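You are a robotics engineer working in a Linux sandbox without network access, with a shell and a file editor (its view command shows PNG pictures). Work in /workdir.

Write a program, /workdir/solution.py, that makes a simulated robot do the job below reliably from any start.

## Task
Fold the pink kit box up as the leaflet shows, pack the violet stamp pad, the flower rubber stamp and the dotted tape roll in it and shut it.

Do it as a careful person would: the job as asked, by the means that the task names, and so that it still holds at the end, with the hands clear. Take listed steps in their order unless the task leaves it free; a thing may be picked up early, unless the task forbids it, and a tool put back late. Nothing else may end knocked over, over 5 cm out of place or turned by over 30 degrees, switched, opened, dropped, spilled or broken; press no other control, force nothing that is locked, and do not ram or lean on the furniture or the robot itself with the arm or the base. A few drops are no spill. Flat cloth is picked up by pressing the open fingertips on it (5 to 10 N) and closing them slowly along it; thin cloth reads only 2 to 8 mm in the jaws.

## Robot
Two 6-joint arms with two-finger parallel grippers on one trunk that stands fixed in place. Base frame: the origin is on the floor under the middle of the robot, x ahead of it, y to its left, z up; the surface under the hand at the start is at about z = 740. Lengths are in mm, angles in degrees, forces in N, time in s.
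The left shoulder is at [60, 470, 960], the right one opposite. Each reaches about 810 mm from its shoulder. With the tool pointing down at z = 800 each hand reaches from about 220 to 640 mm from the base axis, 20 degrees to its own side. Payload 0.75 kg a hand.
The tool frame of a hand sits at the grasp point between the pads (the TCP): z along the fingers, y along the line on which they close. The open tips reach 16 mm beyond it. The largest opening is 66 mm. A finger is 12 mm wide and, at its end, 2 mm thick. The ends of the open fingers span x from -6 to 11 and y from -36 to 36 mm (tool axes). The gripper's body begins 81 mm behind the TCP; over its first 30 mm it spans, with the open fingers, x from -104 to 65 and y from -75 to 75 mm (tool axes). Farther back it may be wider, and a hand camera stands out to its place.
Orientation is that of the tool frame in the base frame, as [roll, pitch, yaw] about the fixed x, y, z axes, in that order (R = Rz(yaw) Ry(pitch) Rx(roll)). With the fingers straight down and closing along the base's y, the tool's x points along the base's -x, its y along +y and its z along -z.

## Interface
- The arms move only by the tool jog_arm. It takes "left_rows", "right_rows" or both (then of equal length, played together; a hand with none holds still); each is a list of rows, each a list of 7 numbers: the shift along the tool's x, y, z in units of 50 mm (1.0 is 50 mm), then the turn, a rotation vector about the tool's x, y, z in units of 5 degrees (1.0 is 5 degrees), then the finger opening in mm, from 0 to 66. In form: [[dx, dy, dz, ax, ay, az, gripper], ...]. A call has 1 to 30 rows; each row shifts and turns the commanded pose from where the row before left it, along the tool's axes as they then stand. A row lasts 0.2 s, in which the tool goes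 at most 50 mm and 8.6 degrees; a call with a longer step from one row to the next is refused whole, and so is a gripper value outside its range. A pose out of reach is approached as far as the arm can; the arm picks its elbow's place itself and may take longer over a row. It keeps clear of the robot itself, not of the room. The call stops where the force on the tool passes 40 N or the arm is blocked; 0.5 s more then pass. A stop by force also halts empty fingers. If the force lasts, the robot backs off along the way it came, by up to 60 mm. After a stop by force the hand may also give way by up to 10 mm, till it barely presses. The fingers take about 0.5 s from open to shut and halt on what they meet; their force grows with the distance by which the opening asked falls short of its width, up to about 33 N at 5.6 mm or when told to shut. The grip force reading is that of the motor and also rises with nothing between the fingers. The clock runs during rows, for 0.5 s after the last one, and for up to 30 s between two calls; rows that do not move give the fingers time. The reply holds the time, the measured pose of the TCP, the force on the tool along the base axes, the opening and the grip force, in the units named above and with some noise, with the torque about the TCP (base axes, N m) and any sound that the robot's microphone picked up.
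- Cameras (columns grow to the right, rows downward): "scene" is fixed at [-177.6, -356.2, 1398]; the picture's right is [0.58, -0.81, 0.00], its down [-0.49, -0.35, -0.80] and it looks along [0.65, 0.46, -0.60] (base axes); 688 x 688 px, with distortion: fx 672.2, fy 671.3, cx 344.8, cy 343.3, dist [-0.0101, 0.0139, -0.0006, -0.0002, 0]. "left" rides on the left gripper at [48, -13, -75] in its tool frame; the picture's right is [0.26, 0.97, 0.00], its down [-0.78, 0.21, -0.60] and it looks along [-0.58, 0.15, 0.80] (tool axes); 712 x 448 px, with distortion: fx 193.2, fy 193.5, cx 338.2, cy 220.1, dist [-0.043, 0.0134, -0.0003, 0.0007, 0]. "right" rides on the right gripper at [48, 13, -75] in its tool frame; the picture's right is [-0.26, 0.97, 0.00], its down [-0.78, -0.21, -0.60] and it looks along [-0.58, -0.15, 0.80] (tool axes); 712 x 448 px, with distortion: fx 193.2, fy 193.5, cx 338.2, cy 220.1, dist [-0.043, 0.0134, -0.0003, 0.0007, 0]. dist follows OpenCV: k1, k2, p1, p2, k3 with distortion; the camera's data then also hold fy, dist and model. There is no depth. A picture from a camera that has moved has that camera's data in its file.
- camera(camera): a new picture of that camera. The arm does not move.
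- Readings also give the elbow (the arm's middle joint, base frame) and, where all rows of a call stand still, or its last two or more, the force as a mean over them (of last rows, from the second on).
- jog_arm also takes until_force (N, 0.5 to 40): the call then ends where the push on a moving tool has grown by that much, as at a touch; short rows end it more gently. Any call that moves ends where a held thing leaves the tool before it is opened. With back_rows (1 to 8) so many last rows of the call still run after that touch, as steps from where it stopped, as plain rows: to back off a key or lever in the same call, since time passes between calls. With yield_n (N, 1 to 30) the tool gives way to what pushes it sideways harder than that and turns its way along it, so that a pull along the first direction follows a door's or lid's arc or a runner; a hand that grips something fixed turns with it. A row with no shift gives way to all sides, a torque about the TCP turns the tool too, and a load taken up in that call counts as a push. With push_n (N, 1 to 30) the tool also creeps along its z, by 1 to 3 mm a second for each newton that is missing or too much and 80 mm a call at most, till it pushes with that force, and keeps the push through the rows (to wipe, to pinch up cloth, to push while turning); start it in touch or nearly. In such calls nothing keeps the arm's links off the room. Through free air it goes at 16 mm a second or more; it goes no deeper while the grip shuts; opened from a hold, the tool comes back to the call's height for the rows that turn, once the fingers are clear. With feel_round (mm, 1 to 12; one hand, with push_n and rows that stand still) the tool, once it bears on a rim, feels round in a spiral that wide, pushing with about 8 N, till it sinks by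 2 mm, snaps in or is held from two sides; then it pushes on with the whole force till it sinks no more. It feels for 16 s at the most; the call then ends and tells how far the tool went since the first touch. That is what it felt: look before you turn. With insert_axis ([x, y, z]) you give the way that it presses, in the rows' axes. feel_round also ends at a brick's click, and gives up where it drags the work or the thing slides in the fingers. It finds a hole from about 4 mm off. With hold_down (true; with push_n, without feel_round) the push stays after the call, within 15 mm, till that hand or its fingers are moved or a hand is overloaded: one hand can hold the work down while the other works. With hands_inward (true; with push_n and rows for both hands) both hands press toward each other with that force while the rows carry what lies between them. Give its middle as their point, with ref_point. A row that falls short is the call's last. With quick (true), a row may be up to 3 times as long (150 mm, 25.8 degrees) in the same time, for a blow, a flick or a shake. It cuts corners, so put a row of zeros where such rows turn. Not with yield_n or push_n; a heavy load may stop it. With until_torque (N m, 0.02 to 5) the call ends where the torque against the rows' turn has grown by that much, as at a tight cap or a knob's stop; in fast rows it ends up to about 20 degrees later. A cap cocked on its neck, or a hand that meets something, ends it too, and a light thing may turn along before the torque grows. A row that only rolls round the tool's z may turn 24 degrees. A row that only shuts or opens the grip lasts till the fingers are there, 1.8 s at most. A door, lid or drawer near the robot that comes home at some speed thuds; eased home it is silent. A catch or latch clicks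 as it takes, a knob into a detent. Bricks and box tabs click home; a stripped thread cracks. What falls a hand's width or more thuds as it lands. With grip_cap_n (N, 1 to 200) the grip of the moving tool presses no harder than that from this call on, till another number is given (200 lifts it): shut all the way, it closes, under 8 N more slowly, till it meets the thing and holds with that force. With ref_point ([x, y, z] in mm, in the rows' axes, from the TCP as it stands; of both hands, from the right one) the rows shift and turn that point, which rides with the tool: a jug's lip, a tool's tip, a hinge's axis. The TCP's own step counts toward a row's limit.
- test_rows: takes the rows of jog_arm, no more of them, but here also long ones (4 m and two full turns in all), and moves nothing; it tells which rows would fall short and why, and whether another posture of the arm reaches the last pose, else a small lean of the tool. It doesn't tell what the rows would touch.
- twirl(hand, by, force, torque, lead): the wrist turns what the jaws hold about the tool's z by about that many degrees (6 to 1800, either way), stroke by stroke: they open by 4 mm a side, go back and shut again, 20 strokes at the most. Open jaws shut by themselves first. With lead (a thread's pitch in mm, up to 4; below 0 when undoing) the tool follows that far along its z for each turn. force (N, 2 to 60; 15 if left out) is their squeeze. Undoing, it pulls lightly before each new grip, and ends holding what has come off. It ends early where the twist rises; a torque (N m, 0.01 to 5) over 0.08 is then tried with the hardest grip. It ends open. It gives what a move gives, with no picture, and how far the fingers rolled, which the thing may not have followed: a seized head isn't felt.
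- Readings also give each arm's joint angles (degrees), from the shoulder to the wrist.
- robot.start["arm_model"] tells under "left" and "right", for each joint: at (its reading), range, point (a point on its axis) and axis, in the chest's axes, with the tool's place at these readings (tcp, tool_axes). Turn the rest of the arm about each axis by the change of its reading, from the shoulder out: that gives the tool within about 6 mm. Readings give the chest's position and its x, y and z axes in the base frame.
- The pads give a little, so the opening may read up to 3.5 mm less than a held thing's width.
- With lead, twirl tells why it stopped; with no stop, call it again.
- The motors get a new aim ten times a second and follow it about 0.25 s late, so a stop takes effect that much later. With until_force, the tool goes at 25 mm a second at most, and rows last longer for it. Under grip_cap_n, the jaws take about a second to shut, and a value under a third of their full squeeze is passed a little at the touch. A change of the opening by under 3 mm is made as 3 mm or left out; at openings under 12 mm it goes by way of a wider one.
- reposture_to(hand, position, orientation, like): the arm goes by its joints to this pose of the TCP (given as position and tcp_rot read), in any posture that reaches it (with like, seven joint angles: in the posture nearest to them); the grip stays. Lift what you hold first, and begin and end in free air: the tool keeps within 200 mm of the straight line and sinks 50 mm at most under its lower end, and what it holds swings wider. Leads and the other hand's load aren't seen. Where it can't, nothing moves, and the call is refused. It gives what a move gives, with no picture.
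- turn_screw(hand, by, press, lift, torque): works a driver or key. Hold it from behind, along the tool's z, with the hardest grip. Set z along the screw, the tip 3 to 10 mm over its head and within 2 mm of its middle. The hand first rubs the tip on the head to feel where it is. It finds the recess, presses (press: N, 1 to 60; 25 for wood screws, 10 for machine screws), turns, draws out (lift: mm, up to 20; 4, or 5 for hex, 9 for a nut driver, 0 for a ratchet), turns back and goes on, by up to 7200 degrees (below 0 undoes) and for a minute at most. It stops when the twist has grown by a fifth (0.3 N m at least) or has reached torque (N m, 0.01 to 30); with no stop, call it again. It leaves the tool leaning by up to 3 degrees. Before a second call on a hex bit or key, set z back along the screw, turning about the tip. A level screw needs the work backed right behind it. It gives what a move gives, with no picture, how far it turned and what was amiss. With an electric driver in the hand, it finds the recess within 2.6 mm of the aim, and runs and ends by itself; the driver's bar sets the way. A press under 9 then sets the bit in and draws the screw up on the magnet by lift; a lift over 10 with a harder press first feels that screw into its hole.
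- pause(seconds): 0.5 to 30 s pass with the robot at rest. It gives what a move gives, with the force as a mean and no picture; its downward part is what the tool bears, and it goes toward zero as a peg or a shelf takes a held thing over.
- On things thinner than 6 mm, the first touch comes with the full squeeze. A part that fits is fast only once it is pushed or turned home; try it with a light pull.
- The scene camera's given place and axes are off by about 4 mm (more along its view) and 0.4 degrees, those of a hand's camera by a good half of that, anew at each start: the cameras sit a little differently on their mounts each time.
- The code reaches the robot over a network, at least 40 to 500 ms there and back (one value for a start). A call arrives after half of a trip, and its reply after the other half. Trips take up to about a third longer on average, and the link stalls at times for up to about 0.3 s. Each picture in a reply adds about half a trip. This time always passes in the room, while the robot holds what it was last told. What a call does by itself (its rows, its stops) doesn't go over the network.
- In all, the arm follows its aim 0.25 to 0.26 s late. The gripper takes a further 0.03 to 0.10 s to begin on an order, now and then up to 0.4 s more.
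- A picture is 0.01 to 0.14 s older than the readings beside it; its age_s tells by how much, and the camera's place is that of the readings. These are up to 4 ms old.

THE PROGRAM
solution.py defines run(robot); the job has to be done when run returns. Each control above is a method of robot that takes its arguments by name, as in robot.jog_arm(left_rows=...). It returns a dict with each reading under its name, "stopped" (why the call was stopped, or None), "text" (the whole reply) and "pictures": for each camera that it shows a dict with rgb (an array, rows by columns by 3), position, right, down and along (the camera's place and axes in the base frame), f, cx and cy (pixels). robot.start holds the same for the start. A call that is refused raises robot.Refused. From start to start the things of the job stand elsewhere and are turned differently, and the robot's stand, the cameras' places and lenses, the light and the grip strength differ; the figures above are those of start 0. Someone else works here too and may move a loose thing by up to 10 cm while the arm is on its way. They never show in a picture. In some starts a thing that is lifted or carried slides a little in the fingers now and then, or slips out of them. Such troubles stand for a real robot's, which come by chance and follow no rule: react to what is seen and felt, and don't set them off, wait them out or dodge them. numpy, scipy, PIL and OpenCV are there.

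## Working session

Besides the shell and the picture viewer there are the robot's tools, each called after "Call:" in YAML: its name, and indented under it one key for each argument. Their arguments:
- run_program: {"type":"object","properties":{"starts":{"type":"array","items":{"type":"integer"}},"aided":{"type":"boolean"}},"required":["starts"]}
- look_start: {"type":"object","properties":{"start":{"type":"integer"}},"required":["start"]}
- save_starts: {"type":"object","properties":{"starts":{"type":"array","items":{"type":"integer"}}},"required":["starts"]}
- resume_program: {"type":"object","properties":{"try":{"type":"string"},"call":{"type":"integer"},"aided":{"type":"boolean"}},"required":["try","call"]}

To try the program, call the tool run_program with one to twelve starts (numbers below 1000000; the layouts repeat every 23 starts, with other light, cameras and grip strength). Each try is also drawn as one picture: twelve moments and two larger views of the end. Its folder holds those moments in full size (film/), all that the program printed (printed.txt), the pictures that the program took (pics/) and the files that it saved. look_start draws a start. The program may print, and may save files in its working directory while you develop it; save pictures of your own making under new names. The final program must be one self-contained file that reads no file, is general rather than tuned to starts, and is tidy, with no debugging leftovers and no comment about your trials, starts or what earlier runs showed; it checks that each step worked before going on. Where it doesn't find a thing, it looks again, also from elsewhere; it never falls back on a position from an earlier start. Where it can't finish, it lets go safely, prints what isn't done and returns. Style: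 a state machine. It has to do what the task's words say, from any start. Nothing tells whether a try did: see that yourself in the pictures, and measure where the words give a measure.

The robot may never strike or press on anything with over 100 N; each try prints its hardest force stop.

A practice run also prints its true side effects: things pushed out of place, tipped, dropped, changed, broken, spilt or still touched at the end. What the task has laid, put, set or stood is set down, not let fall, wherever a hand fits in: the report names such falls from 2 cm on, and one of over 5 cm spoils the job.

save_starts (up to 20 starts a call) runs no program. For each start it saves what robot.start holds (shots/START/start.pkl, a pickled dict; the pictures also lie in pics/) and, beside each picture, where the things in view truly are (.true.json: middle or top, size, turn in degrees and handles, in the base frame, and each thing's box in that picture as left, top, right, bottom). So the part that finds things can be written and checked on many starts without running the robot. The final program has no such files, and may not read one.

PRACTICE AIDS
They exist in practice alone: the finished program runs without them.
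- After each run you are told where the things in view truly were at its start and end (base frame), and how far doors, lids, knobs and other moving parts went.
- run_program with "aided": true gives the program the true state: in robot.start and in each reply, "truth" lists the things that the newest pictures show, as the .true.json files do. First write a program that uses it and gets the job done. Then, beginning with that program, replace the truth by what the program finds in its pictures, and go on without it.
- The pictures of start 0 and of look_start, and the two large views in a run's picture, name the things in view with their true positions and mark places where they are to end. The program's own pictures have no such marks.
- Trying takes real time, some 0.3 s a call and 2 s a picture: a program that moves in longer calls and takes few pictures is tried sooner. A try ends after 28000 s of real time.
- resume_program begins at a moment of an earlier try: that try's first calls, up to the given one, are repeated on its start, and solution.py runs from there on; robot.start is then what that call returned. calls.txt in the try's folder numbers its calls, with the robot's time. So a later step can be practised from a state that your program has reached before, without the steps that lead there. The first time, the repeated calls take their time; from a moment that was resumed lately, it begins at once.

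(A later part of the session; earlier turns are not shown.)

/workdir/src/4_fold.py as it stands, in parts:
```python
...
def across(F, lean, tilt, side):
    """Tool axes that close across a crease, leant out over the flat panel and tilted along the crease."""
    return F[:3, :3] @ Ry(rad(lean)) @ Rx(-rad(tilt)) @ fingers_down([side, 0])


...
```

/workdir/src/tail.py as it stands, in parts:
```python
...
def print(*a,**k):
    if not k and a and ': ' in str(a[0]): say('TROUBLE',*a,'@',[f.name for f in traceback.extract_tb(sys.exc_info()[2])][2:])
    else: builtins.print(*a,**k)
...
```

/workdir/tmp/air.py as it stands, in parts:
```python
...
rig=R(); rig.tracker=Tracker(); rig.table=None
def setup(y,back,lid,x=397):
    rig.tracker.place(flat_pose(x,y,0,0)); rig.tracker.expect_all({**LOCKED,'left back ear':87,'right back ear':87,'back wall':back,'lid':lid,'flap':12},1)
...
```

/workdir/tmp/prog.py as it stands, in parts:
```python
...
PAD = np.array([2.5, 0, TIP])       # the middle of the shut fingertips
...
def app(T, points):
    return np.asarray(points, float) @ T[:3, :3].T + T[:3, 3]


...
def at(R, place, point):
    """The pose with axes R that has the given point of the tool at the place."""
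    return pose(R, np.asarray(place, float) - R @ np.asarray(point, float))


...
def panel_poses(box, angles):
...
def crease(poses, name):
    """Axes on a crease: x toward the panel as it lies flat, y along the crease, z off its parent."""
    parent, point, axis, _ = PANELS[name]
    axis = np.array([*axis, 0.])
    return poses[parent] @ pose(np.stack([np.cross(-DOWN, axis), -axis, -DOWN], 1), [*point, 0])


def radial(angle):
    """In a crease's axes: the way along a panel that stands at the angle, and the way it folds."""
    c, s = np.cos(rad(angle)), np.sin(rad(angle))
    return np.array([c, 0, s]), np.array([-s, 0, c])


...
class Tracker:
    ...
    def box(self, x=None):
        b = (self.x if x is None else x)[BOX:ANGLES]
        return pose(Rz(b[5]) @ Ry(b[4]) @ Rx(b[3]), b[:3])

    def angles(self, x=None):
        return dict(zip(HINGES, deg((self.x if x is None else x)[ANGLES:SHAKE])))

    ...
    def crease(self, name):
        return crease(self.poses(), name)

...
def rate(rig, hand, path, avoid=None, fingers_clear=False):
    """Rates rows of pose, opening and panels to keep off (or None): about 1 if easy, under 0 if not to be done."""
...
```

```bash
cd /workdir; cat src/5_move.py; cat src/tail.py
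```

```text
# ---------------------------------------------------------------- moving the items

CARRY_GRIP = 14


def search_region(rig):
    return (distance_to(~rig.table.top) > 24) & (PLAN[..., 0] < 700) & (PLAN[..., 1] < 380)


def sight_item(rig, item, view, reach):
    """Looks for the item within so many mm of where it was, and tells whether it is there."""
    region = search_region(rig)
    if item.place is not None:
        region = region & (norm(PLAN - item.place[:2], axis=-1) < reach)
    shaded = [app(T, RIMS[name]) for name, T in rig.tracker.poses().items()
              if T[2, 2] < .94 and ('lid' in lineage(name) or rig.angle('back wall') < 20)]
    share, place, size = item.find(view, rig.tracker.camera(view), rig.table, region, shaded)
    if share < .45 and place is not None:
        region = region & (norm(PLAN - place[:2], axis=-1) > 70)
        second = item.find(view, rig.tracker.camera(view), rig.table, region, shaded)
        share, place, size = second if second[0] > share + .1 else (share, place, size)
    if share > .3:
        item.place, item.size = place, size
    return share > .3


def find_items(rig, items):
    """Looks over the table, from one place after another, until each of the items has been seen."""
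    spots = [item.place[:2] for item in items if item.place is not None][:1]
    spots += [(470, -220), (340, -220), (560, -200), rig.tracker.box()[:2, 3], (320, 60), (520, 60), (420, 250)]
    for x, y in spots:
        view = look_down(rig, 'right' if y < 100 else 'left', np.array([x, y, TABLE]), [0, 1, 0], 300)
        items = [item for item in items if not sight_item(rig, item, view, 2000)]
        if not items:
            return
    raise Trouble(f'the {items[0].name} is not to be found')


def to_neighbours(rig, item):
    """A plan of the distance to the other items."""
    return distance_to(on_plan([other.footprint() for other in rig.items
                                if other is not item and other.place is not None]))


def plan_carry(rig, item, goal, yaws, height):
    """The hand, grasp and path that take the item to the goal (a place) at one of the yaws."""
    poses, room, (length, width, _) = rig.tracker.poses(), to_neighbours(rig, item), item.size
    turns = range(0, 360, 30 if item.is_round and length == width else 90 if length == width else 180)
    opening = min(width + 18, 66)

    def carry(hand, twist, tilt, yaw):
        start = item.pose() @ pose(Rz(rad(twist)))
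        R = Ry(rad(tilt)) @ fingers_down([0, 1])
        tip = lowest_tip(R, opening)
        grasp = at(R, [(R @ (tip - [2.5, 0, TIP - 7]))[0], 0, 3 + floor_under(rig, item.place)], tip)
        end = flat_pose(goal[0], goal[1], yaw, TABLE + floor_under(rig, goal) - floor_under(rig, item.place))
        return [T @ grasp for T in (start, up(start, height), up(end, height), end)]

    def rating(hand, *option):
        pick, lifted, over, put = carry(hand, *option)
        tips = [app(T, [(x, y * (w / 2 + 6), 0) for x in (-7, 12) for y in (-1, 1)])
                for T, w in ((pick, opening), (put, width + 10))]
        mark = min(plan_value(room, np.concatenate(tips)[:, :2]).min() / 10 - .4, 1.06)
        swung = deg(norm(turn_of(pick[:3, :3].T @ put[:3, :3])))
        way = [between(lifted, over, t) for t in (0, .25, .5, .75, 1)]
        path = [(T, opening, poses) for T in (pick, *way)] + [(put, width + 10, poses)]
        return min(mark, rate(rig, hand, path, fingers_clear=True)) if swung < 130 else -9
    hand, *option = choose(product(HANDS, turns, (0, -15, 15, -30, 30), yaws), rating,
                           lambda hand, twist, tilt, yaw: abs(tilt) / 100 + .15 * (hand == 'left'),
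                           'carry the ' + item.name)
    return hand, opening, carry(hand, *option)


def floor_under(rig, place):
    return 2 * HALF * bool(plan_value(np.float32(on_plan(outlines(rig.tracker.poses()))), [place[:2]])[0] > .5)


def move_item(rig, item, goal, yaws, height):
    """Picks the item up, carries it the given height over the table and sets it down at the goal."""
    hand, opening, (pick, lifted, over, put) = plan_carry(rig, item, goal, yaws, height)
    for _ in range(4):
        looked_with, place = hand, item.place
        travel(rig, hand, pick @ pose(p=[-25, 0, -70]), 66)
        if not sight_item(rig, item, rig.snap(hand), 130):
            raise Trouble(f'the {item.name} is not where it was')
        hand, opening, (pick, lifted, over, put) = plan_carry(rig, item, goal, yaws, height)
        if hand == looked_with and norm(item.place[:2] - place[:2]) < 20:
            break
    else:
        raise Trouble(f'the {item.name} is not seen clearly')
    if deg(norm(turn_of(rig.aim(hand)[:3, :3].T @ pick[:3, :3]))) > 40:
        travel(rig, hand, up(pick, 60), 66)
    rig.go(hand, up(pick, item.size[2] + 8), grip=opening, free=True)
    rig.go(hand, pick, step=6)
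    if rig.miss(hand)[2] > 6:
        raise Trouble(f'a finger came down on the {item.name}')
    rig.jaws(hand, 0, rows=7, cap=CARRY_GRIP)
    item.set_down = False

    def holds():
        return -7 < rig.opening(hand) - item.size[1] < 4

    def release(T):
        rig.go(hand, up(T, -1.5), step=4)
        rig.jaws(hand, item.size[1] + 11)
        rig.go(hand, up(T, 10), up(T, 60))
    try:
        for T, step in (lifted, 10), (over, 18), (up(put, 14), 10):
            if not holds():
                raise Trouble(f'the {item.name} is not in the fingers')
            rig.go(hand, T, step=step, free=T is over)
        rig.settle(hand, 1)
    except Trouble:
        if holds():
            rig.go(hand, up(rig.aim(hand), lifted[2, 3] - rig.aim(hand)[2, 3]), lifted, up(pick, 14))
            release(pick)
        raise
    item.place, item.set_down = np.array([*goal[:2], yaw_of(put @ inv(pick) @ item.pose())]), holds()
    release(put)


def is_packed(rig, item):
    """Whether the item was set down in the box, clear of where the wings, the flap and the other items go."""
    corners = app(inv(rig.tracker.box()), item.footprint())
    x, y = corners[:, 0], corners[:, 1]
    in_slot = abs(x.mean() - item.slot[0]) < 9 and np.abs(x).max() < 84
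    return item.set_down and in_slot and -54 < y.min() and y.max() < 62


# ---------------------------------------------------------------- moving the blank

MIDDLE = np.array([0, 58., 0])      # of the flat blank
# where the base lies for the work on each part, how far off it may be along x and y, and how much of the card on
# the robot's side of its middle has to have the table under it
STATIONS = {'right side': (390, 110, 12, 25, 40), 'left side': (404, 110, 10, 30, 88),
            'back ears': (395, 110, 20, 25, 50), 'front': (390, -70, 14, 28, 100), 'lid': (397, -82, 13, 30, 76)}
DRAG_SPOTS = [('lid', 0, 150), ('inner wall', 0, -150), ('base', 0, 0), ('lid', 0, 220), ('front wall', 0, -95),
              *[(panel, x * way, y) for way in (-1, 1)
                for panel, x, y in (('lid', 70, 150), ('lid', 70, 220), ('front wall', 70, -95))],
              ('right side', 118, 0), ('left side', -118, 0)]


def station(rig, part):
    """The box's pose for the work on a part: square to the robot, and far enough on the table not to tip."""
    x, y, _, _, borne = STATIONS[part]
    return flat_pose(max(x, rig.table.edge + borne + 7), y, 0, TABLE + HALF)


def slid(A, B, t):
    """The pose part of the way from A to B, turning about the blank's middle."""
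    return at(between(A, B, t)[:3, :3], app(A, MIDDLE) * (1 - t) + app(B, MIDDLE) * t, MIDDLE)


def trail(rig, poses):
    """The cells of the plan that the card passes over on its way through the poses."""
    shapes = outlines(panel_poses(np.eye(4), rig.tracker.angles()))
    way = [slid(A, B, t) for A, B in zip(poses, poses[1:]) for t in np.linspace(0, 1, 5)]
    return on_plan([app(T, points) for T in way for points in shapes])


def route(rig, goal):
    """The poses by which the box goes to the goal; a long turn is made in stages, where there is room."""
    box = rig.tracker.box()
    yaw = yaw_of(box)
    if abs(yaw) < 48:
        return [box, goal]
    others = rig.table.taken | ~rig.table.top & (PLAN[..., 0] > rig.table.edge + 100)
    others = distance_to(others & (to_neighbours(rig, None) > 25)) < 12

    def staged(x, y, whole):
        yaws = np.linspace(whole, 0, int(abs(whole) / 40) + 2)[:-1]
        return [box, *[at(Rz(rad(a)), [x, y, box[2, 3]], MIDDLE) for a in yaws], goal]
    options = product(np.arange(rig.table.edge + 70, 470, 25), range(-60, 181, 40), (yaw, yaw - 360 * np.sign(yaw)))
    way = staged(*min(options, key=lambda o: (trail(rig, staged(*o)) & others).sum() + abs(o[2]) / 10
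                      + abs(o[0] - 400) / 4 + norm(app(box, MIDDLE)[:2] - o[:2]) / 10))
    return way if norm(way[1][:3, 3] - box[:3, 3]) > 30 else [box] + way[2:]


def clear_the_way(rig, poses):
    """Sets aside the items that the card or the hands would meet from here until the front wall is up."""
    front = station(rig, 'front')
    busy = trail(rig, poses + [station(rig, 'left side')][:int(rig.angle('left side') < 45)])
    if rig.angle('front wall') < 20:
        lane = [(-95, 100), (-95, -190), (-30, -200), (-30, -330), (30, -330), (30, -200), (95, -190), (95, 100)]
        busy |= on_plan([app(front, np.c_[lane, np.zeros(8)])])
    room = distance_to(busy)
    for _ in range(6):
        due = [item for item in rig.items if plan_value(room, item.footprint()[:, :2]).min() < 14]
        if not due:
            return
        item = due[0]
        blocked = (rig.table.taken & (to_neighbours(rig, None) > 25)) | ~rig.table.top
        spare = np.min([room - 18, to_neighbours(rig, item) - 28, distance_to(blocked) - 16], 0) - item.radius()
        score = np.minimum(spare, 8) * 25 - norm(PLAN - [front[0, 3] + 130, -310], axis=-1)
        score -= 5 * np.maximum(norm(PLAN - shoulder('right')[:2], axis=-1) - 580, 0)
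        goal = PLAN[np.unravel_index(score.argmax(), score.shape)]
        rig.table.taken &= distance_to(on_plan([item.footprint()])) > 25
        move_item(rig, item, goal, range(0, 360, 45), 45 if rig.angle('left side') < 10 else 70)
        find_items(rig, [item])
    raise Trouble('there is no room for the items')


def drag(rig, goal):
    """Slides the box to the goal with a fingertip of each hand pressed on it."""
    box, tip, force = rig.tracker.box(), np.array([11, 0, TIP]), 8
    spots = [(x, y, HALF) for panel, x, y in DRAG_SPOTS if all(abs(rig.angle(n)) < 6 for n in lineage(panel))]

    def fingertip(hand, place):
        tilt = np.clip((norm((place - shoulder(hand))[:2]) - 480) / 5.5, 8, 42)
        return pointing(bearing(hand, place), tilt), place, tip

    def rating(*pair):
        ends = np.array([app(T, pair) for T in (box, slid(box, goal, .5), goal)])
        marks = [rate(rig, hand, [(at(*fingertip(hand, p)), 8, None) for p in ends[:, i]])
                 for i, hand in enumerate(HANDS)]
        return min(*marks, (ends[:, 0, 1] - ends[:, 1, 1]).min() / 60 - 2, (ends[..., 0].min() - rig.table.edge) / 30)
    pair = choose(product(spots, spots), rating,
                  lambda a, b: (spots.index(a) + spots.index(b)) / 100, 'slide the box')
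    for hand, spot in zip(HANDS, pair):
        travel(rig, hand, up(at(*fingertip(hand, app(rig.tracker.box(), spot))), 30), 8)
        rig.see(hand, 2)
        touch(rig, hand, *fingertip(hand, app(rig.tracker.box(), spot)), force)
    box = rig.tracker.box()
    tracks, rows = {}, int(norm(app(goal, pair) - app(box, pair), axis=1).max() / 8) + 3
    for hand in HANDS:
        spot = app(inv(box) @ rig.aim(hand), tip)
        way = [app(slid(box, goal, t), spot) for t in np.linspace(0, 1, rows)]
        tracks[hand] = [(rig.joints(hand, at(*fingertip(hand, b))), 8, force * (DOWN + .35 * unit(b - a)))
                        for a, b in zip(way, way[1:])]
    rig.play(tracks)
    rig.tracker.place(goal)
    rig.tracker.loosen(6)
    for hand in HANDS:
        unhold(rig, hand)


def bring_to(rig, part):
    """Brings the box to the station for a part, unless it is near enough."""
    goal, (*slack, borne) = station(rig, part), STATIONS[part][2:]
    for attempt in range(20):
        box = rig.tracker.box()
        off = goal[:3, 3] - box[:3, 3]
        if (np.abs(off[:2]) < slack).all() and abs(yaw_of(box)) < 5 and box[0, 3] - borne > rig.table.edge:
            return
        way = route(rig, goal)
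        if not attempt and rig.angle('front wall') < 20:
            find_items(rig, rig.items)
            clear_the_way(rig, way)
        if len(way) == 2:           # the card slips a little under the fingertips, so go past the goal
            way[1] = flat_pose(*(goal[:2, 3] + .13 * off[:2]), -.1 * yaw_of(box), box[2, 3])
        drag(rig, way[1])
        park(rig, 'right')
        inspect(rig, 'left', [MIDDLE[:2]], 1, 330)
    raise Trouble('the box does not come to its place')




# ======== DEV ONLY
import pickle, time, traceback, builtins, functools
LOG=[]; OUT=open('dev.txt','w'); G={'calls':0,'truth':{},'depth':0,'t':0}
def say(*a): print(G['calls'],*a,file=OUT,flush=True)
def short(n): return ''.join(w[0] for w in n.split())
def tname(n): return n.replace('pink kit box ','').replace('lid wing','wing').replace('lid flap','flap')
class Spy:
    def __init__(s,robot): s.robot=robot; s.start=robot.start; s.Refused=robot.Refused
    def __getattr__(s,name):
        def call(**kw):
            if G['calls']>MAXC: raise SystemExit
            r=getattr(s.robot,name)(**kw); G['calls']+=1; G['t']=r.get('time',G['t'])
            if name=='camera':
                G['truth']={tname(t['name']):t for t in r.get('truth',[])}
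                cv2.imwrite(f'c{G["calls"]:04d}.jpg',r['pictures'][kw['camera']]['rgb'][...,::-1],[1,97,cv2.IMWRITE_JPEG_SAMPLING_FACTOR,cv2.IMWRITE_JPEG_SAMPLING_FACTOR_444])
            else:
                if r['stopped']: say('STOP',r['stopped'][:70])
                for l in r['text'].splitlines():
                    if l.startswith('heard'): say(l[:60])
                LOG.append(dict(call=G['calls'],r={k:v for k,v in r.items() if k not in('pictures','truth')}))
            return r
        return call
def wrap_fn(owner,name,after):
    f=getattr(owner,name) if owner else globals()[name]
    @functools.wraps(f)
    def g(*a,**k):
        out=f(*a,**k); after(out,*a,**k); return out
    setattr(owner,name,g) if owner else globals().__setitem__(name,g)
def overlay(tr,v,name):
    im=np.uint8(255*np.clip(v.rgb[...,::-1]/255,0,1)**.8)
    for P in outlines(tr.poses()): cv2.polylines(im,[np.int32(project(v.lens,tr.camera(v),P)*16)],True,(255,80,0),1,cv2.LINE_AA,4)
    cv2.imwrite(name,im)
_update=Tracker.update
def update(tr,v,fingers=False):
    e=dict(call=G['calls'],hand=v.hand,lens={k:x for k,x in v.lens.items() if k!='rgb'},r=G['rig'].reading,gains=G['rig'].gains[v.hand],x=tr.x.copy(),P=tr.P.copy(),truth=G['truth'])
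    e['r']={k:x for k,x in e['r'].items() if k not in('pictures','truth')}
    ok=_update(tr,v,fingers); LOG.append(e); overlay(tr,v,f'v{G["calls"]:04d}.jpg')
    if v.fit<.7: say('fit',v.hand,round(v.fit,2))
    return ok
Tracker.update=update
def tru(n): return G['truth'].get(n,{}).get('now')
def after_inspect(v,rig,hand,spot,axis,d,hinges=None):
    b=rig.tracker.box(); t=G['truth'].get('pink kit box')
    say(' insp',[int(x) for x in (*b[:2,3],yaw_of(b))],'' if hinges or not t else (*t['centre'][:2],t['yaw']),*[f'{short(n)} {rig.angle(n):.0f}/{tru(n)}' for n in hinges or {}])
wrap_fn(None,'inspect',after_inspect)
wrap_fn(None,'pry',lambda ok,rig,*a,**k:say(' pry'))
wrap_fn(None,'sweep',lambda _,rig,hand,name,*a:say(' sweep',round(a[4])))
wrap_fn(None,'move_item',lambda h,rig,item,goal,*a:say(' moved',item.name,h,np.round(goal[:2])))
FULL={'stamp pad':'violet stamp pad','rubber stamp':'flower rubber stamp','tape roll':'dotted tape roll'}
def after_find(out,item,view,*a):
    t=G['truth'].get(FULL[item.name]); LOG.append(dict(call=G['calls'],item=item.name,out=out,camera=a[0],lens={k:x for k,x in view.lens.items() if k!='rgb'},gains=G['rig'].gains[view.hand],truth=t))
    if out[0]>.1 and (not t or out[0]<.4 or out[2]!=item.flat_size or norm(out[1][:2]-t['centre'][:2])>14): say(' item?',item.name,round(out[0],2),np.round(out[1]),out[2][2],t and (t['centre'],t['yaw'],t['tilt']))
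wrap_fn(Item,'find',after_find)
_choose=choose
def choose(options,rating,cost,purpose):
    o=_choose(options,rating,cost,purpose); m=rating(*o)
    if m<.3: say(' tight',purpose,np.array(o).tolist(),round(m,2))
    return o
def print(*a,**k):
    if not k and a and ': ' in str(a[0]): say('TROUBLE',*a,'@',[f.name for f in traceback.extract_tb(sys.exc_info()[2])][2:])
    else: builtins.print(*a,**k)
import sys
def probe(rig,tag,cams=('right',)):
    t={}
    for c in cams: rig.robot.camera(camera=c); t.update(G['truth'])
    r=rig.reading
    say(' P',tag,*[f"{short(n)}={e['now']:.0f}" for n,e in sorted(t.items()) if 'now' in e and any(k in n for k in PROBE[1:])],*[f"{h[0]}:F{np.round(r[h+'_ft_force']).astype(int).tolist()}m{np.round(rig.miss(h)).astype(int).tolist()}g{r[h+'_gripper_width']:.0f}" for h in PROBEH])
_follow=Rig.follow
def follow(rig,hand,path,**o):
    if PROBE and any(f.name in PROBE[0].split('+') for f in traceback.extract_stack()[-3:-1]) and len(path)>2:
        for i in range(0,len(path),CHUNK): _follow(rig,hand,path[i:i+CHUNK],**o); probe(rig,i+CHUNK,PROBEC)
    else: _follow(rig,hand,path,**o)
Rig.follow=follow
_play=Rig.play
def play(rig,tracks,*a,**o):
    _play(rig,tracks,*a,**o); st=[f.name for f in traceback.extract_stack()]
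    for fns,keys in PLAYP:
        hit=[n for n in st if n in fns.split('+')]
        if hit and not {'travel','park','inspect','touch','settle'}&set(st) and ('push_lid' not in hit or 'shut' in st):
            rig.robot.camera(camera='scene'); t=G['truth']; r=rig.reading; b=t.get('pink kit box')
            say(' Q',hit[-1],*[f"{short(n)}={e['now']:.0f}" for n,e in sorted(t.items()) if 'now' in e and any(k in n for k in keys.split(','))],b and np.round(b['centre'][:2]).astype(int).tolist(),*[f"{h[0]}:F{np.round(r[h+'_ft_force']).astype(int).tolist()}m{np.round(rig.miss(h)).astype(int).tolist()}" for h in tracks]); break
Rig.play=play
PLAYP=[]; MAXC=1700; BORROW=None
CHUNK=4; PROBEH=('right',); PROBEC=('scene','right')
def staged(name,f):
    def g(rig,*a):
        if name==UNTIL: raise KeyboardInterrupt
        robot,rig.robot=rig.robot,None; rig.reading={k:x for k,x in rig.reading.items() if k not in('pictures','truth')}
        pickle.dump(dict(rig.__dict__,state=name,arms={h:x.__dict__ for h,x in rig.arms.items()},tracker=rig.tracker.__dict__,table=rig.table and rig.table.__dict__,items=[(i.place,i.size) for i in rig.items]),open(f'm{G["calls"]}.pkl','wb')); rig.robot=robot
        say('==',name,round(G['t'])); f(rig,*a)
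    return g
for _n,(_f,*_a) in STATES.items(): STATES[_n]=(staged(_n,_f),*_a)
def run(robot):
    rig=G['rig']=Rig(Spy(robot)); state='survey'
    if RESUME:
        ds=[(pickle.load(open(f'/workdir/runs/{r}/m{c}.pkl','rb')),int(c)) for r,c in RESUME]
        d,G['calls']=min(ds,key=lambda e:abs(e[0]['reading']['time']-robot.start['time'])); state=d.pop('state'); d.pop('robot')
        for h,x in d.pop('arms').items(): rig.arms[h].__dict__.update(x)
        rig.tracker.__dict__.update(d.pop('tracker')); t=d.pop('table')
        if t: rig.table=Table.__new__(Table); rig.table.__dict__.update(t)
        for i,(p,s) in zip(rig.items,d.pop('items')): i.place,i.size=p,s
        rig.__dict__.update(d); say('resumed')
        if BORROW:
            rig.reading=robot.start; rig.arms={h:Arm(h,robot.start) for h in HANDS}; t={}
            for c in ('scene','left','right'): rig.robot.camera(camera=c); t.update(G['truth'])
            b=t['pink kit box']; rig.tracker.place(flat_pose(*b['centre'][:2],b['yaw'],0)); rig.tracker.loosen(3)
            for n in HINGES:
                if n in t: rig.tracker.expect(n,t[n]['now'],1 if t[n]['now']>3 else .01)
            say('borrowed',*[f"{short(n)}={e['now']:.0f}" for n,e in sorted(t.items()) if 'now' in e]); state=BORROW
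            for h in HANDS: rig.go(h,up(rig.aim(h),8),up(rig.aim(h),4),free=True)
    try: work(rig,state)
    except KeyboardInterrupt: staged(UNTIL+' ',lambda r:None)(rig); d=pickle.load(open(f'm{G["calls"]}.pkl','rb')); d['state']=UNTIL; pickle.dump(d,open(f'm{G["calls"]}.pkl','wb'))
    except SystemExit: say('ABORT')
    except Exception: say(traceback.format_exc()[-600:]); raise
    finally: pickle.dump(LOG,open('log.pkl','wb'))
```

View /workdir/tmp/leaf7.png

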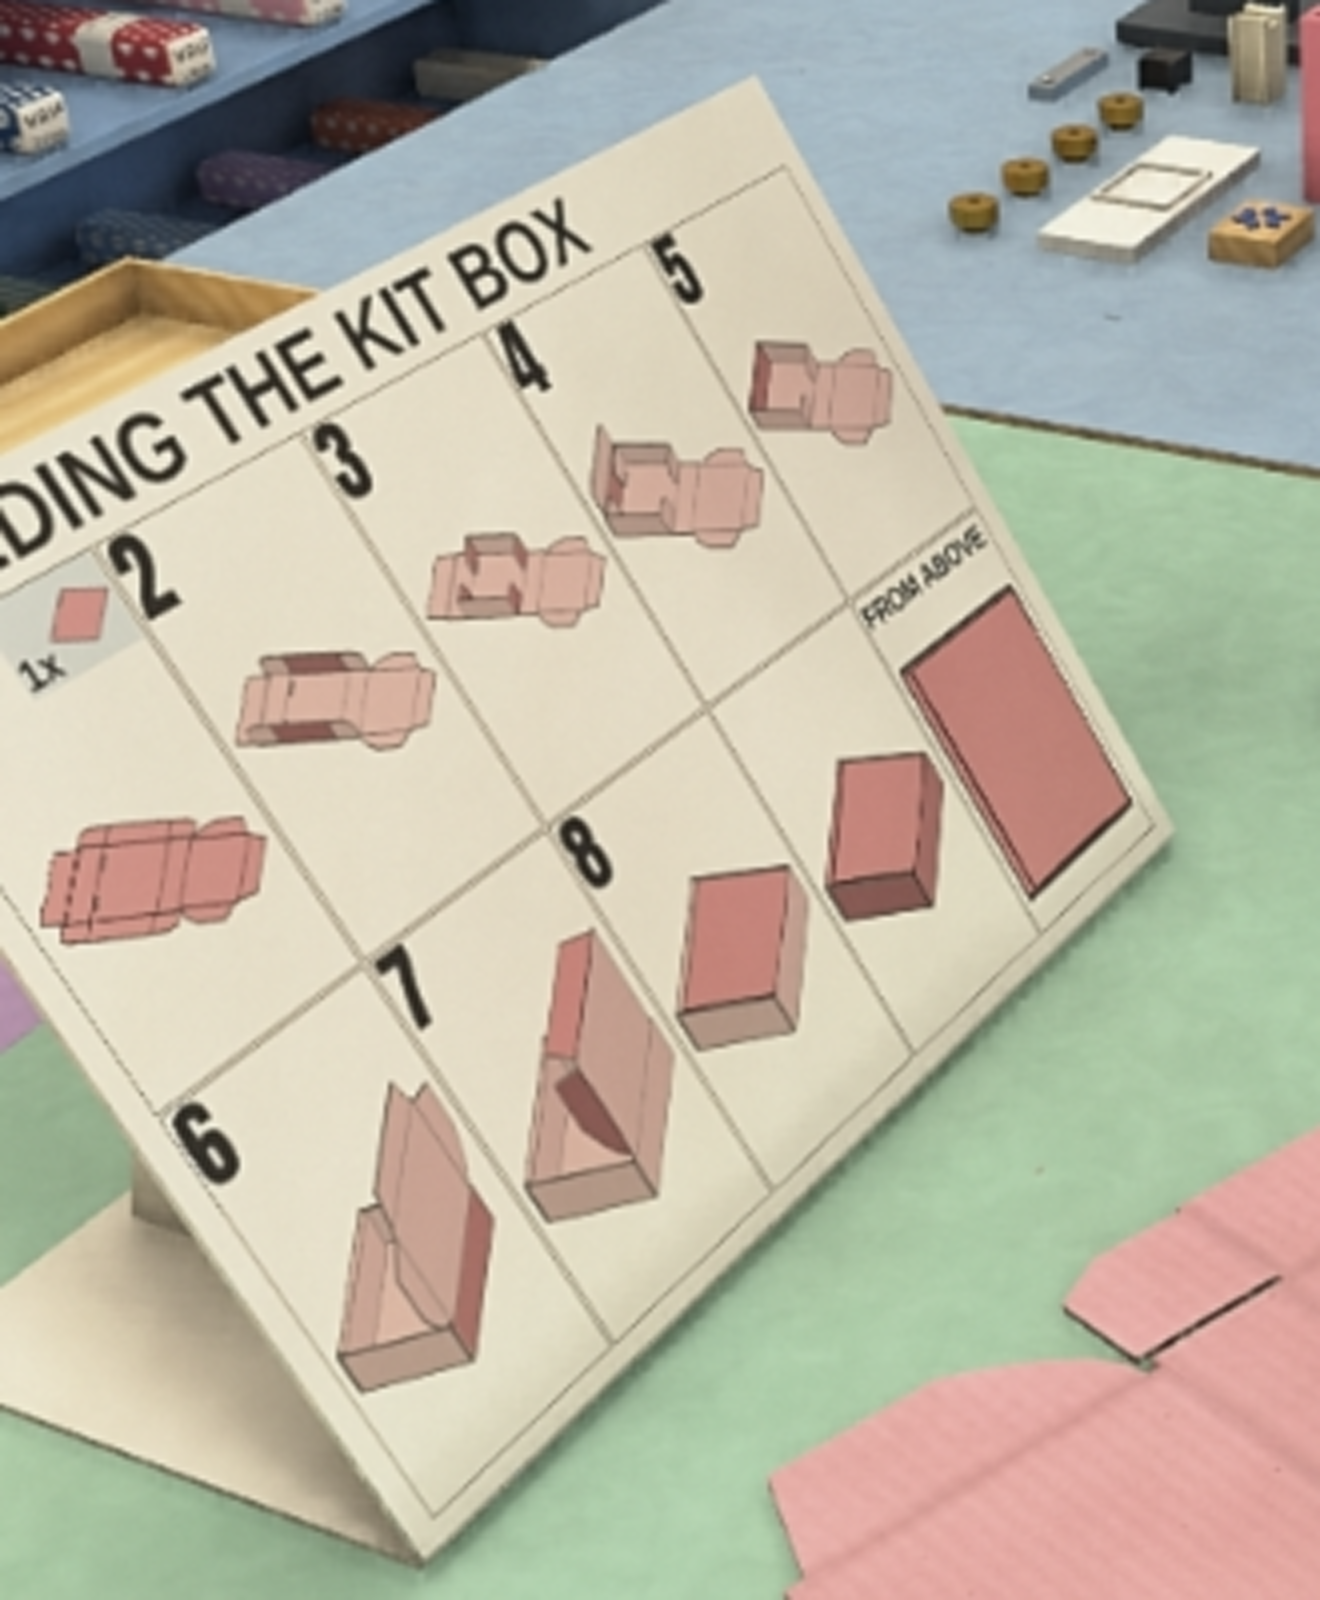

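```bash
cd /workdir; cat tmp/air.py; cat tmp/ed.py; cat tmp/s.sh; sed -n '/^class Tracker/,/^class Table/p' src/2_vision.py
```

```text
from prog import *
import types
class R: pass
rig=R(); rig.tracker=Tracker(); rig.table=None
def setup(y,back,lid,x=397):
    rig.tracker.place(flat_pose(x,y,0,0)); rig.tracker.expect_all({**LOCKED,'left back ear':87,'right back ear':87,'back wall':back,'lid':lid,'flap':12},1)
if __name__=='__main__':
  for x in 397,410:
   for y in -100,-82,-40:
    for back,lid in (48,4),(52,13):
        setup(y,back,lid,x); print(x,y,back,lid)
        for name,way in ('left wing',-1),('right wing',1):
            F=rig.tracker.crease(name); out=[]
            for tau in 0,25:
              for side in 1,-1:
                path=[(at(across(F,90-a,way*(90-tau),side),app(F,27*radial(a)[0]+[0,way*219,0]),PAD),3,None) for a in (np.linspace(0,120,7) if tau else [0])]
                out.append((tau,side,float(round(rate(rig,'left',path),2))))
            print('  ',name,out, np.round(path[0][0][:3,2],2))
        F=rig.tracker.crease('flap'); out=[]
        for tilt in -60,-45,-30,0,30,45,60:
            best=0
            for side in 1,-1:
              for a in range(12,130,6):
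                if rate(rig,'left',[(at(across(F,90-a,tilt,side),app(F,20*radial(a)[0]),PAD),3,None)])<.2: break
                best=max(best,a)
            out.append((tilt,best))
        print('   flap',out)
def sub(f,a,b,n=1):
    import glob
    p=glob.glob(f'/workdir/src/{f}*')[0]; s=open(p).read(); assert s.count(a)==n,(f,s.count(a),a[:60]); open(p,'w').write(s.replace(a,b))
def cut(f,a,b,new):
    "replaces from a up to (not including) b; b None: to the end"
    import glob
    p=glob.glob(f'/workdir/src/{f}*')[0]; s=open(p).read(); assert s.count(a)==1,(f,s.count(a),a[:60]); i=s.index(a); j=s.index(b,i+1) if b else len(s); open(p,'w').write(s[:i]+new+s[j:])
#!/bin/bash
# compact dev.txt: s.sh RUN [fromcall] [tocall]
awk -v a=${2:-0} -v b=${3:-99999} '$1>=a && $1<=b' /workdir/runs/$1/dev.txt | grep -v " Q " | sed -e 's/ @ \[.*//' -e 's/fold the //' -e 's/  */ /g' -e 's/, /,/g' -e 's/\.0\b//g' | awk '{ if ($2=="==") {printf "\n%s", $0} else { if ($2=="insp") {$1="";$2=""}; printf " |%s", $0} } END {print ""}' | sed 's/|  */| /g' | cut -c1-${W:-420}
class Tracker:
    """A Kalman filter that fits the card's and the fingers' outlines to the pictures."""

    def __init__(self):
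        self.x, self.postures = np.zeros(SIZE), {}
        self.x[BOX:BOX + 3] = 400, 100, TABLE + HALF
        arm = [*rad([1.5, 1.5, 1.5, 3, 3, 3]), 2.5, 2.5, 3, *rad([.2] * 3)]
        self.P = np.diag(np.array(arm * 2 + [30, 30, .3, 1e-4, 1e-4, rad(6)] + [1e-4] * 20) ** 2)

    def box(self, x=None):
        b = (self.x if x is None else x)[BOX:ANGLES]
        return pose(Rz(b[5]) @ Ry(b[4]) @ Rx(b[3]), b[:3])

    def angles(self, x=None):
        return dict(zip(HINGES, deg((self.x if x is None else x)[ANGLES:SHAKE])))

    def poses(self, x=None):
        return panel_poses(self.box(x), self.angles(x))

    def crease(self, name):
        return crease(self.poses(), name)

    def offsets(self, hand):
        return self.x[ARM[hand]:ARM[hand] + 6]

    def reset(self, i, value, sigma):
        self.x[i] = value
        self.P[i, :] = self.P[:, i] = 0
        self.P[i, i] = sigma ** 2

    def expect(self, name, angle, sigma):
        self.reset(ANGLES + HINGES.index(name), rad(angle), rad(sigma))

    def expect_all(self, angles, sigma):
        for name, angle in angles.items():
            self.expect(name, angle, sigma)

    def place(self, box):
        self.x[[BOX, BOX + 1, BOX + 5]] = box[0, 3], box[1, 3], rad(yaw_of(box))

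    def loosen(self, shift):
        """Allows for the box having slid by about so much."""
        free = [BOX, BOX + 1, BOX + 5]
        self.P[free, free] += np.array([shift, shift, rad(shift / 3)]) ** 2

    def restore_arms(self, x, P):
        """Goes back to an earlier estimate of the arms' errors."""
        self.x[:BOX] = x[:BOX]
        self.P[:BOX] = self.P[:, :BOX] = 0
        self.P[:BOX, :BOX] = P[:BOX, :BOX]
        self.loosen(5)

    def true_pose(self, hand, q, tool, x=None):
        errors = (self.x if x is None else x)[ARM[hand]:ARM[hand] + 6]
        return fk(hand, q + errors) @ inv(fk(hand, q)) @ tool

    def mount(self, view, x):
        errors = x[ARM[view.hand] + 6:ARM[view.hand] + 12]
        return pose(p=errors[:3]) @ view.mount @ pose(turn(errors[3:]))

    def camera(self, view, x=None):
        x = self.x if x is None else x
        shake = pose(turn(x[SHAKE + 3:]), x[SHAKE:SHAKE + 3])
        return self.true_pose(view.hand, view.q, view.tool, x) @ self.mount(view, x) @ shake

    def finger_edges(self, view, x, reach):
        """Measures the fingers' edges: sensitivities, pixel errors and weights."""
        rows = []
        for side, (a, b, count) in product((-1, 1), FINGER_EDGES):
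            a, b, core = [np.array([p[0], side * (p[1] + view.opening / 2), p[2]]) for p in (a, b, (3, 1, 0))]
            rows += [(a + t * (b - a), unit(b - a), core) for t in np.linspace(.07, .97, count)]
        points, tangents, cores = [np.array(column) for column in zip(*rows)]
        camera, first = self.mount(view, x), ARM[view.hand] + 6
        pixels, normals, slopes = edge_pixels(view, camera, points, tangents)
        sign = np.sign((normals * (pixels - project(view.lens, camera, cores))).sum(1))[:, None]
        places = np.arange(-reach - 1.5, reach + 1.6, .5)
        light = sample(view.light, pixels[:, None] + (normals * sign)[:, None] * places[:, None])
        errors, strength = peaks((light[:, 4:] - light[:, :-4]) / (light[:, :-4] + 30), places[2:-2])
        J = -edge_rows(camera, points, slopes * sign, twists(lambda y: self.mount(view, y), x, range(first, first + 6)))
        ok = strength > .35
        return J[ok], errors[ok], np.full(ok.sum(), 3.)

    def skyline(self, view, x):
        """The card's edge points that should be seen against something else."""
        camera, poses = self.camera(view, x), self.poses(x)
        T = np.array([poses[name] for name in NAMES])[EDGE_PANEL]
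        middle = np.einsum('nij,nj->ni', T[:, :3, :3], EDGE_POINT) + T[:, :3, 3]
        outward, face = np.einsum('nij,nj->ni', T[:, :3, :3], EDGE_NORMAL), T[:, :3, 2]
        sight, tangents = camera[:3, 3] - middle, np.cross(face, outward)
        lift = face * (HALF * np.sign((sight * face).sum(1)) * ((sight * outward).sum(1) <= 0))[:, None]
        points, beyond = middle + lift, np.cross(tangents, sight)
        beyond *= (np.sign((beyond * (outward + lift)).sum(1)) / (norm(beyond, axis=1) + 1e-9))[:, None]
        pixels, normals, slopes = edge_pixels(view, camera, points, tangents)
        sign = np.where((slopes * beyond).sum(1) < 0, -1, 1)[:, None]
        ok = ((pixels > 4) & (pixels < np.array(view.light.shape[::-1]) - 5)).all(1)
        ok &= sight @ camera[:3, 2] < -.35 * norm(sight, axis=1)
        for gap in (np.full(len(ok), 2.), np.maximum(4 / (norm(slopes, axis=1) + 1e-9), 4)):
            ok[ok] = ~hidden(poses, camera[:3, 3], points[ok] + beyond[ok] * gap[ok, None])
        return [a[ok] for a in (points, pixels, normals * sign, slopes * sign, EDGE_PANEL, EDGE_NUMBER)]

    def card_edges(self, view, x, sigmas):
        """Measures the card's edges: sensitivities, pixel errors, weights, tolerances; and how many are due."""
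        points, pixels, normals, slopes, panel, number = self.skyline(view, x)
        if len(points) < 10:
            return np.zeros((0, SIZE)), ZERO[:0], ZERO[:0], ZERO[:0], 0
        own, poses = [*range(ARM[view.hand], ARM[view.hand] + 12), *range(SHAKE, SIZE)], self.poses(x)
        J = edge_rows(self.box(x), points, slopes, twists(self.box, x, range(BOX, ANGLES)))
        J -= edge_rows(self.camera(view, x), points, slopes, twists(lambda y: self.camera(view, y), x, own))
        for j, name in enumerate(HINGES):
            F = crease(poses, name)
            J[:, ANGLES + j] = CARRIES[panel, j] * (np.cross(points - F[:3, 3], F[:3, 1]) * slopes).sum(1)
        reach = np.clip(sigmas * np.sqrt(((J @ self.P) * J).sum(1)), 2.5, 40)[:, None]
        places = np.arange(-np.ceil(reach.max()) - 2, np.ceil(reach.max()) + 2.1, .5)
        line = pixels[:, None] + normals[:, None] * places[:, None]
        pink, dark, places = sample(view.pink, line), sample(view.dark, line, 0), places[2:-2]
        inner, outer = pink[:, :-4], pink[:, 4:]
        void = (dark[:, :-4] + dark[:, 4:] > 0) | (inner < .01) | (outer > .03) | (np.abs(places) > reach + 1)
        errors, strength = peaks(np.where(void, 0, inner - outer) * (1 - .3 * np.abs(places) / (reach + 1)), places)
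        ok = strength > .03
        weights = 4 / (1 + np.bincount(number[ok], minlength=number.max() + 1)[number] / 4)
        due = (~dark[:, 2:-2][:, np.abs(places) < 2.6].any(1)).sum()
        return J[ok], errors[ok], weights[ok], np.maximum(reach[ok, 0] / 5, .5), due

    def update(self, view, fingers=False):
        """Takes a picture in if the model can be fitted to it, and tells whether it could."""
        joints = np.arange(6) + ARM[view.hand]
        moved = np.abs(view.q - self.postures.get(view.hand, view.q + 1)).max()
        self.P[joints, joints] += rad(.25) ** 2 * min(moved / .5, 1)
        self.postures[view.hand] = view.q
        for i, sigma in enumerate([.3] * 3 + [rad(.08)] * 3):
            self.reset(SHAKE + i, 0, sigma)
        x = self.x
        for _ in range(3):
            x, information, view.fit = self.fit(view, x, fingers)
            if view.fit > .85:
                break
        if view.fit < .5:
            return False
        P = np.linalg.inv(information)
        self.x, self.P = x, (P + P.T) / 2
        return True

    def fit(self, view, x, fingers):
        """A robust fit from x on, in ever narrower searches; also gives the share of the edges that it meets."""
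        prior = np.linalg.inv(self.P)
        for k, sigmas in enumerate((3, 2.5, 1.7, 1.2, .8, .5, .3, .15, .05)):
            J, errors, weights, tolerance, due = self.card_edges(view, x, sigmas)
            count, power, step = len(errors), 1 if k < 4 else 2, np.zeros(SIZE)
            if fingers:
                more = self.finger_edges(view, x, max(2, 12 - 2 * k))
                J, errors, weights = [np.r_[a, b] for a, b in zip((J, errors, weights), more)]
                tolerance = np.r_[tolerance, np.full(len(errors) - count, max(.5, 2.5 - .5 * k))]
            for _ in range(8):
                w = weights * (.5 / tolerance / (1 + ((errors - J @ step) / tolerance) ** 2)) ** power
                information = J.T @ (J * w[:, None]) + prior
                step = np.linalg.solve(information, J.T @ (w * errors) - prior @ (x - self.x))
            x = x + step
        return x, information, (np.abs(errors - J @ step)[:count] < 1.2).sum() / max(due, 25)

    def search(self, view):
        """Looks for the box, folded as it is, anywhere on the table."""
        seen, found = view.from_above(self.camera(view), view.card, TABLE + HALF), []
        seen, half = np.pad(seen, 80), 80
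        for yaw in range(0, 360, 5):
            shapes = outlines(panel_poses(flat_pose(PLAN_X[half], PLAN_Y[half], yaw, 0), self.angles()))
            card = on_plan(shapes)[:2 * half + 1, :2 * half + 1]
            template = card - .7 * (~card & (distance_to(card) < 24))
            _, top, _, (j, i) = cv2.minMaxLoc(cv2.matchTemplate(np.float32(seen), np.float32(template), cv2.TM_CCORR))
            found.append((top, PLAN_X[i], PLAN_Y[j], yaw))
        self.place(flat_pose(*max(found)[1:], 0))

    def match(self, views, hinges):
        """Moves the box and the given hinges (name: range) till the model covers the pictures' pink."""
        cameras, count = [self.camera(view) for view in views], len(hinges)
        free = [BOX, BOX + 1, BOX + 5] + [ANGLES + HINGES.index(name) for name in hinges]
        low, high = rad(np.reshape(list(hinges.values()), (count, 2))).T

        def state(values):
            x = self.x.copy()
            x[free] = *values[:3], *np.clip(values[3:], low, high)
            return x

        def cover(values):
            x = state(values)
            change = norm((x - self.x)[BOX:BOX + 2]) + np.abs(deg(x - self.x)[BOX + 5:SHAKE]).sum()
            shapes = outlines(self.poses(x))
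            return sum(total_under(v.card, v.paint(c, shapes)) for v, c in zip(views, cameras)) - 1.5 * change
        grid = list(product(*[np.arange(a, b + .01, rad(3 * count)) for a, b in zip(low, high)]))
        fits = [climb(cover, self.x[free], [12, 12, rad(4)] + [rad(4)] * count, 4)]
        for start in (self.x[free], fits[0][0]) if hinges else ():
            start = max((np.r_[start[:3], angles] for angles in grid), key=cover)
            fits.append(climb(cover, start, [12, 12, rad(4)] + [rad(4)] * count, 4))
        x = state(max(fits, key=lambda fit: fit[1])[0])
        self.place(self.box(x))
        self.loosen(4)
        for name in hinges:
            self.expect(name, self.angles(x)[name], 4)

    def has_moved(self, view):
        """Whether the picture's pink puts the box somewhere else."""
        before = self.x.copy(), self.P.copy()
        self.match([view], {})
        shift = norm((self.x - before[0])[BOX:BOX + 2])
        self.x, self.P = before
        return shift > 9


# ---------------------------------------------------------------- the table and the things to pack

class Table:
```

```bash
cd /workdir/tmp; cat > air2.py <<'E'
from air import *
def pz(name,way,back,lid,a,tau,side,r=27,y=221):
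    poses=panel_poses(rig.tracker.box(),{**rig.tracker.angles(),'back wall':back,'lid':lid})
    F=crease(poses,name)
    return at(across(F,90-a,way*(90-tau),side),app(F,r*radial(a)[0]+[0,way*y,0]),PAD)
for x,y in (397,-82),(410,-110),(385,-55),(425,-82):
  setup(y,45,0,x); print('box',x,y)
  for name,way in ('left wing',-1),('right wing',1):
    for back in 45,60,80:
      for tau in 0,20:
        s=''
        for side in 1,-1:
          s+='  |'+' '.join('%4.1f'%max(-9,rate(rig,'left',[(pz(name,way,back,0,a,tau,side),3,None)])) for a in (0,30,60,90,120,150))
        print('  ',name[0],back,tau,s)
E
python3 air2.py
```

```text
box 397 -82
   l 45 0   | 1.1  1.1  1.1  1.1  1.1  1.1  | 1.1 -1.4  1.1  1.1  1.1  1.1
   l 45 20   |-2.5 -1.6  0.8  1.1  1.1  1.0  |-2.7 -1.6  0.8  1.1  1.1  1.1
   l 60 0   | 1.1  1.1  1.1  1.1  1.1 -1.6  | 1.1  1.1  1.1  1.1  1.1  1.1
   l 60 20   | 0.2  1.1  1.1  1.1  0.4 -1.8  | 0.2  1.1  1.1  1.1  1.1  1.1
   l 80 0   | 1.1  1.1  1.1  1.1 -1.6  1.0  | 1.1  1.1  1.1  1.1  1.1  1.1
   l 80 20   | 1.1  1.1  1.1  0.4 -1.8  0.4  | 1.1  1.1  1.1  0.2 -9.0  0.2
   r 45 0   | 1.1  1.1  1.1  1.1  1.1  0.7  |-1.4  1.1  1.1  1.1  1.1  1.1
   r 45 20   | 0.9  0.7  1.1  1.1  1.1  0.7  |-1.5  0.3  1.1  1.1  1.1  0.8
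   r 60 0   | 1.1  1.1  1.1  1.1  1.1  1.1  | 0.7 -1.4  1.1  1.1  1.1  1.1
   r 60 20   |-9.0 -9.0 -9.0  0.3  1.1  1.1  |-9.0 -9.0 -9.0  0.4  1.1  1.1
   r 80 0   |-9.0 -9.0 -9.0 -9.0 -9.0 -1.5  |-9.0 -9.0 -9.0 -9.0 -9.0 -1.7
   r 80 20   |-9.0 -9.0 -9.0 -9.0 -9.0  0.4  |-9.0 -9.0 -9.0 -9.0 -9.0  0.3
box 410 -110
   l 45 0   | 1.1  1.1  1.1  1.1  1.1  1.1  | 0.9 -1.0  1.1  1.1  1.1  1.1
   l 45 20   |-2.5 -1.4  1.0  1.1  1.1  0.7  |-2.6 -1.4  1.0  1.1  1.1  1.1
   l 60 0   | 1.1  1.1  1.1  1.1  1.0 -1.7  | 1.1  1.1  1.1  1.1  1.1  1.1
   l 60 20   | 0.4  1.1  1.1  1.1  0.3 -1.5  | 0.4  1.1  1.1  1.1  1.1  1.1
   l 80 0   | 1.1  1.1  1.1  1.1 -1.7  1.1  | 1.1  1.1  1.1  1.1  1.1  1.1
   l 80 20   | 1.1  1.1  0.5 -9.0 -9.0 -9.0  | 1.1  1.1  0.4 -9.0 -9.0 -9.0
   r 45 0   | 1.1  1.1  1.1  1.1  1.1  1.1  |-1.8  1.1  1.1  1.1  1.1  1.1
   r 45 20   |-1.1 -9.0  0.4  1.1  1.1  0.9  | 0.1 -1.3  0.5  1.1  1.1  0.9
   r 60 0   | 0.9  0.7  0.8  1.1  1.1  1.1  | 1.0 -1.7  0.9  1.1  1.1  1.1
   r 60 20   |-9.0 -9.0 -9.0 -9.0  0.9  1.1  |-9.0 -9.0 -9.0 -9.0  0.9  1.1
   r 80 0   |-9.0 -9.0 -9.0 -9.0 -9.0 -9.0  |-9.0 -9.0 -9.0 -9.0 -9.0 -9.0
   r 80 20   |-9.0 -9.0 -9.0 -9.0 -9.0 -9.0  |-9.0 -9.0 -9.0 -9.0 -9.0 -9.0
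box 385 -55
   l 45 0   | 1.1  1.1  1.1  1.1  1.1  1.1  | 1.1 -1.7  1.1  1.1  1.1  1.1
   l 45 20   |-2.5 -1.7  0.7  1.1  1.1  1.1  |-2.6 -1.7  0.7  1.1  1.1  1.1
   l 60 0   | 1.1  1.1  1.1  1.1  1.1 -1.4  | 0.9  1.1  1.1  1.1  1.1  1.1
   l 60 20   | 0.1  1.1  1.1  1.1  0.5 -1.7  |-1.0  1.1  1.1  1.1  1.1  1.1
   l 80 0   | 1.1  1.1  1.1  1.1 -1.6  0.9  | 1.1  1.1  1.1  1.1  1.1  1.1
   l 80 20   | 1.1  1.1  1.1  1.0 -1.7  0.7  | 1.1  1.1  1.1  1.1  0.8  1.1
   r 45 0   | 1.1  1.1  1.1  1.1  1.1  0.4  |-1.1  1.1  1.1  1.1  1.1  1.1
   r 45 20   | 1.1  1.1  1.1  1.1  1.1  0.7  |-1.7  0.7  1.1  1.1  1.1  0.7
   r 60 0   | 1.1  1.1  1.1  1.1  1.1  1.1  | 0.5 -1.1  1.1  1.1  1.1  1.1
   r 60 20   | 0.4 -9.0  0.1  1.1  1.1  1.1  | 0.6 -1.7  0.3  1.1  1.1  1.1
   r 80 0   |-9.0 -9.0 -9.0 -1.7  0.4  0.9  |-1.2 -9.0 -9.0 -1.2  0.4  0.9
   r 80 20   |-9.0 -9.0 -9.0 -9.0 -9.0  1.1  |-9.0 -9.0 -9.0 -9.0 -9.0  1.1
box 425 -82
   l 45 0   | 1.1  1.1  1.1  1.1  1.1  1.1  | 1.1 -1.2  1.1  1.1  1.1  1.1
   l 45 20   |-2.0 -1.4  1.0  1.1  1.1  1.0  |-2.1 -1.4  1.0  1.1  1.1  1.1
   l 60 0   | 1.1  1.1  1.1  1.1  1.1 -1.5  | 1.0  1.1  1.1  1.1  1.1  1.1
   l 60 20   | 0.2  1.1  1.1  1.1  0.5 -1.8  | 0.2  1.1  1.1  1.1  1.1  1.1
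   l 80 0   | 1.1  1.1  1.1  1.1 -1.5  0.8  | 1.1  1.1  1.1  1.1  1.1  1.1
   l 80 20   | 1.1  1.1  1.1 -1.4 -9.0 -9.0  | 1.1  1.1  1.0 -9.0 -9.0 -9.0
   r 45 0   | 1.1  1.1  1.1  1.1  1.1  0.9  |-1.6  1.1  1.1  1.1  1.1  1.1
   r 45 20   |-1.2 -9.0  0.4  1.1  1.1  1.0  |-1.1 -1.3  0.6  1.1  1.1  1.0
   r 60 0   | 1.0  0.8  0.9  1.1  1.1  1.1  | 0.8 -1.5  1.0  1.1  1.1  1.1
   r 60 20   |-9.0 -9.0 -9.0 -9.0  1.1  1.1  |-9.0 -9.0 -9.0 -9.0  1.1  1.1
   r 80 0   |-9.0 -9.0 -9.0 -9.0 -9.0 -9.0  |-9.0 -9.0 -9.0 -9.0 -9.0 -9.0
   r 80 20   |-9.0 -9.0 -9.0 -9.0 -9.0 -9.0  |-9.0 -9.0 -9.0 -9.0 -9.0 -9.0
```

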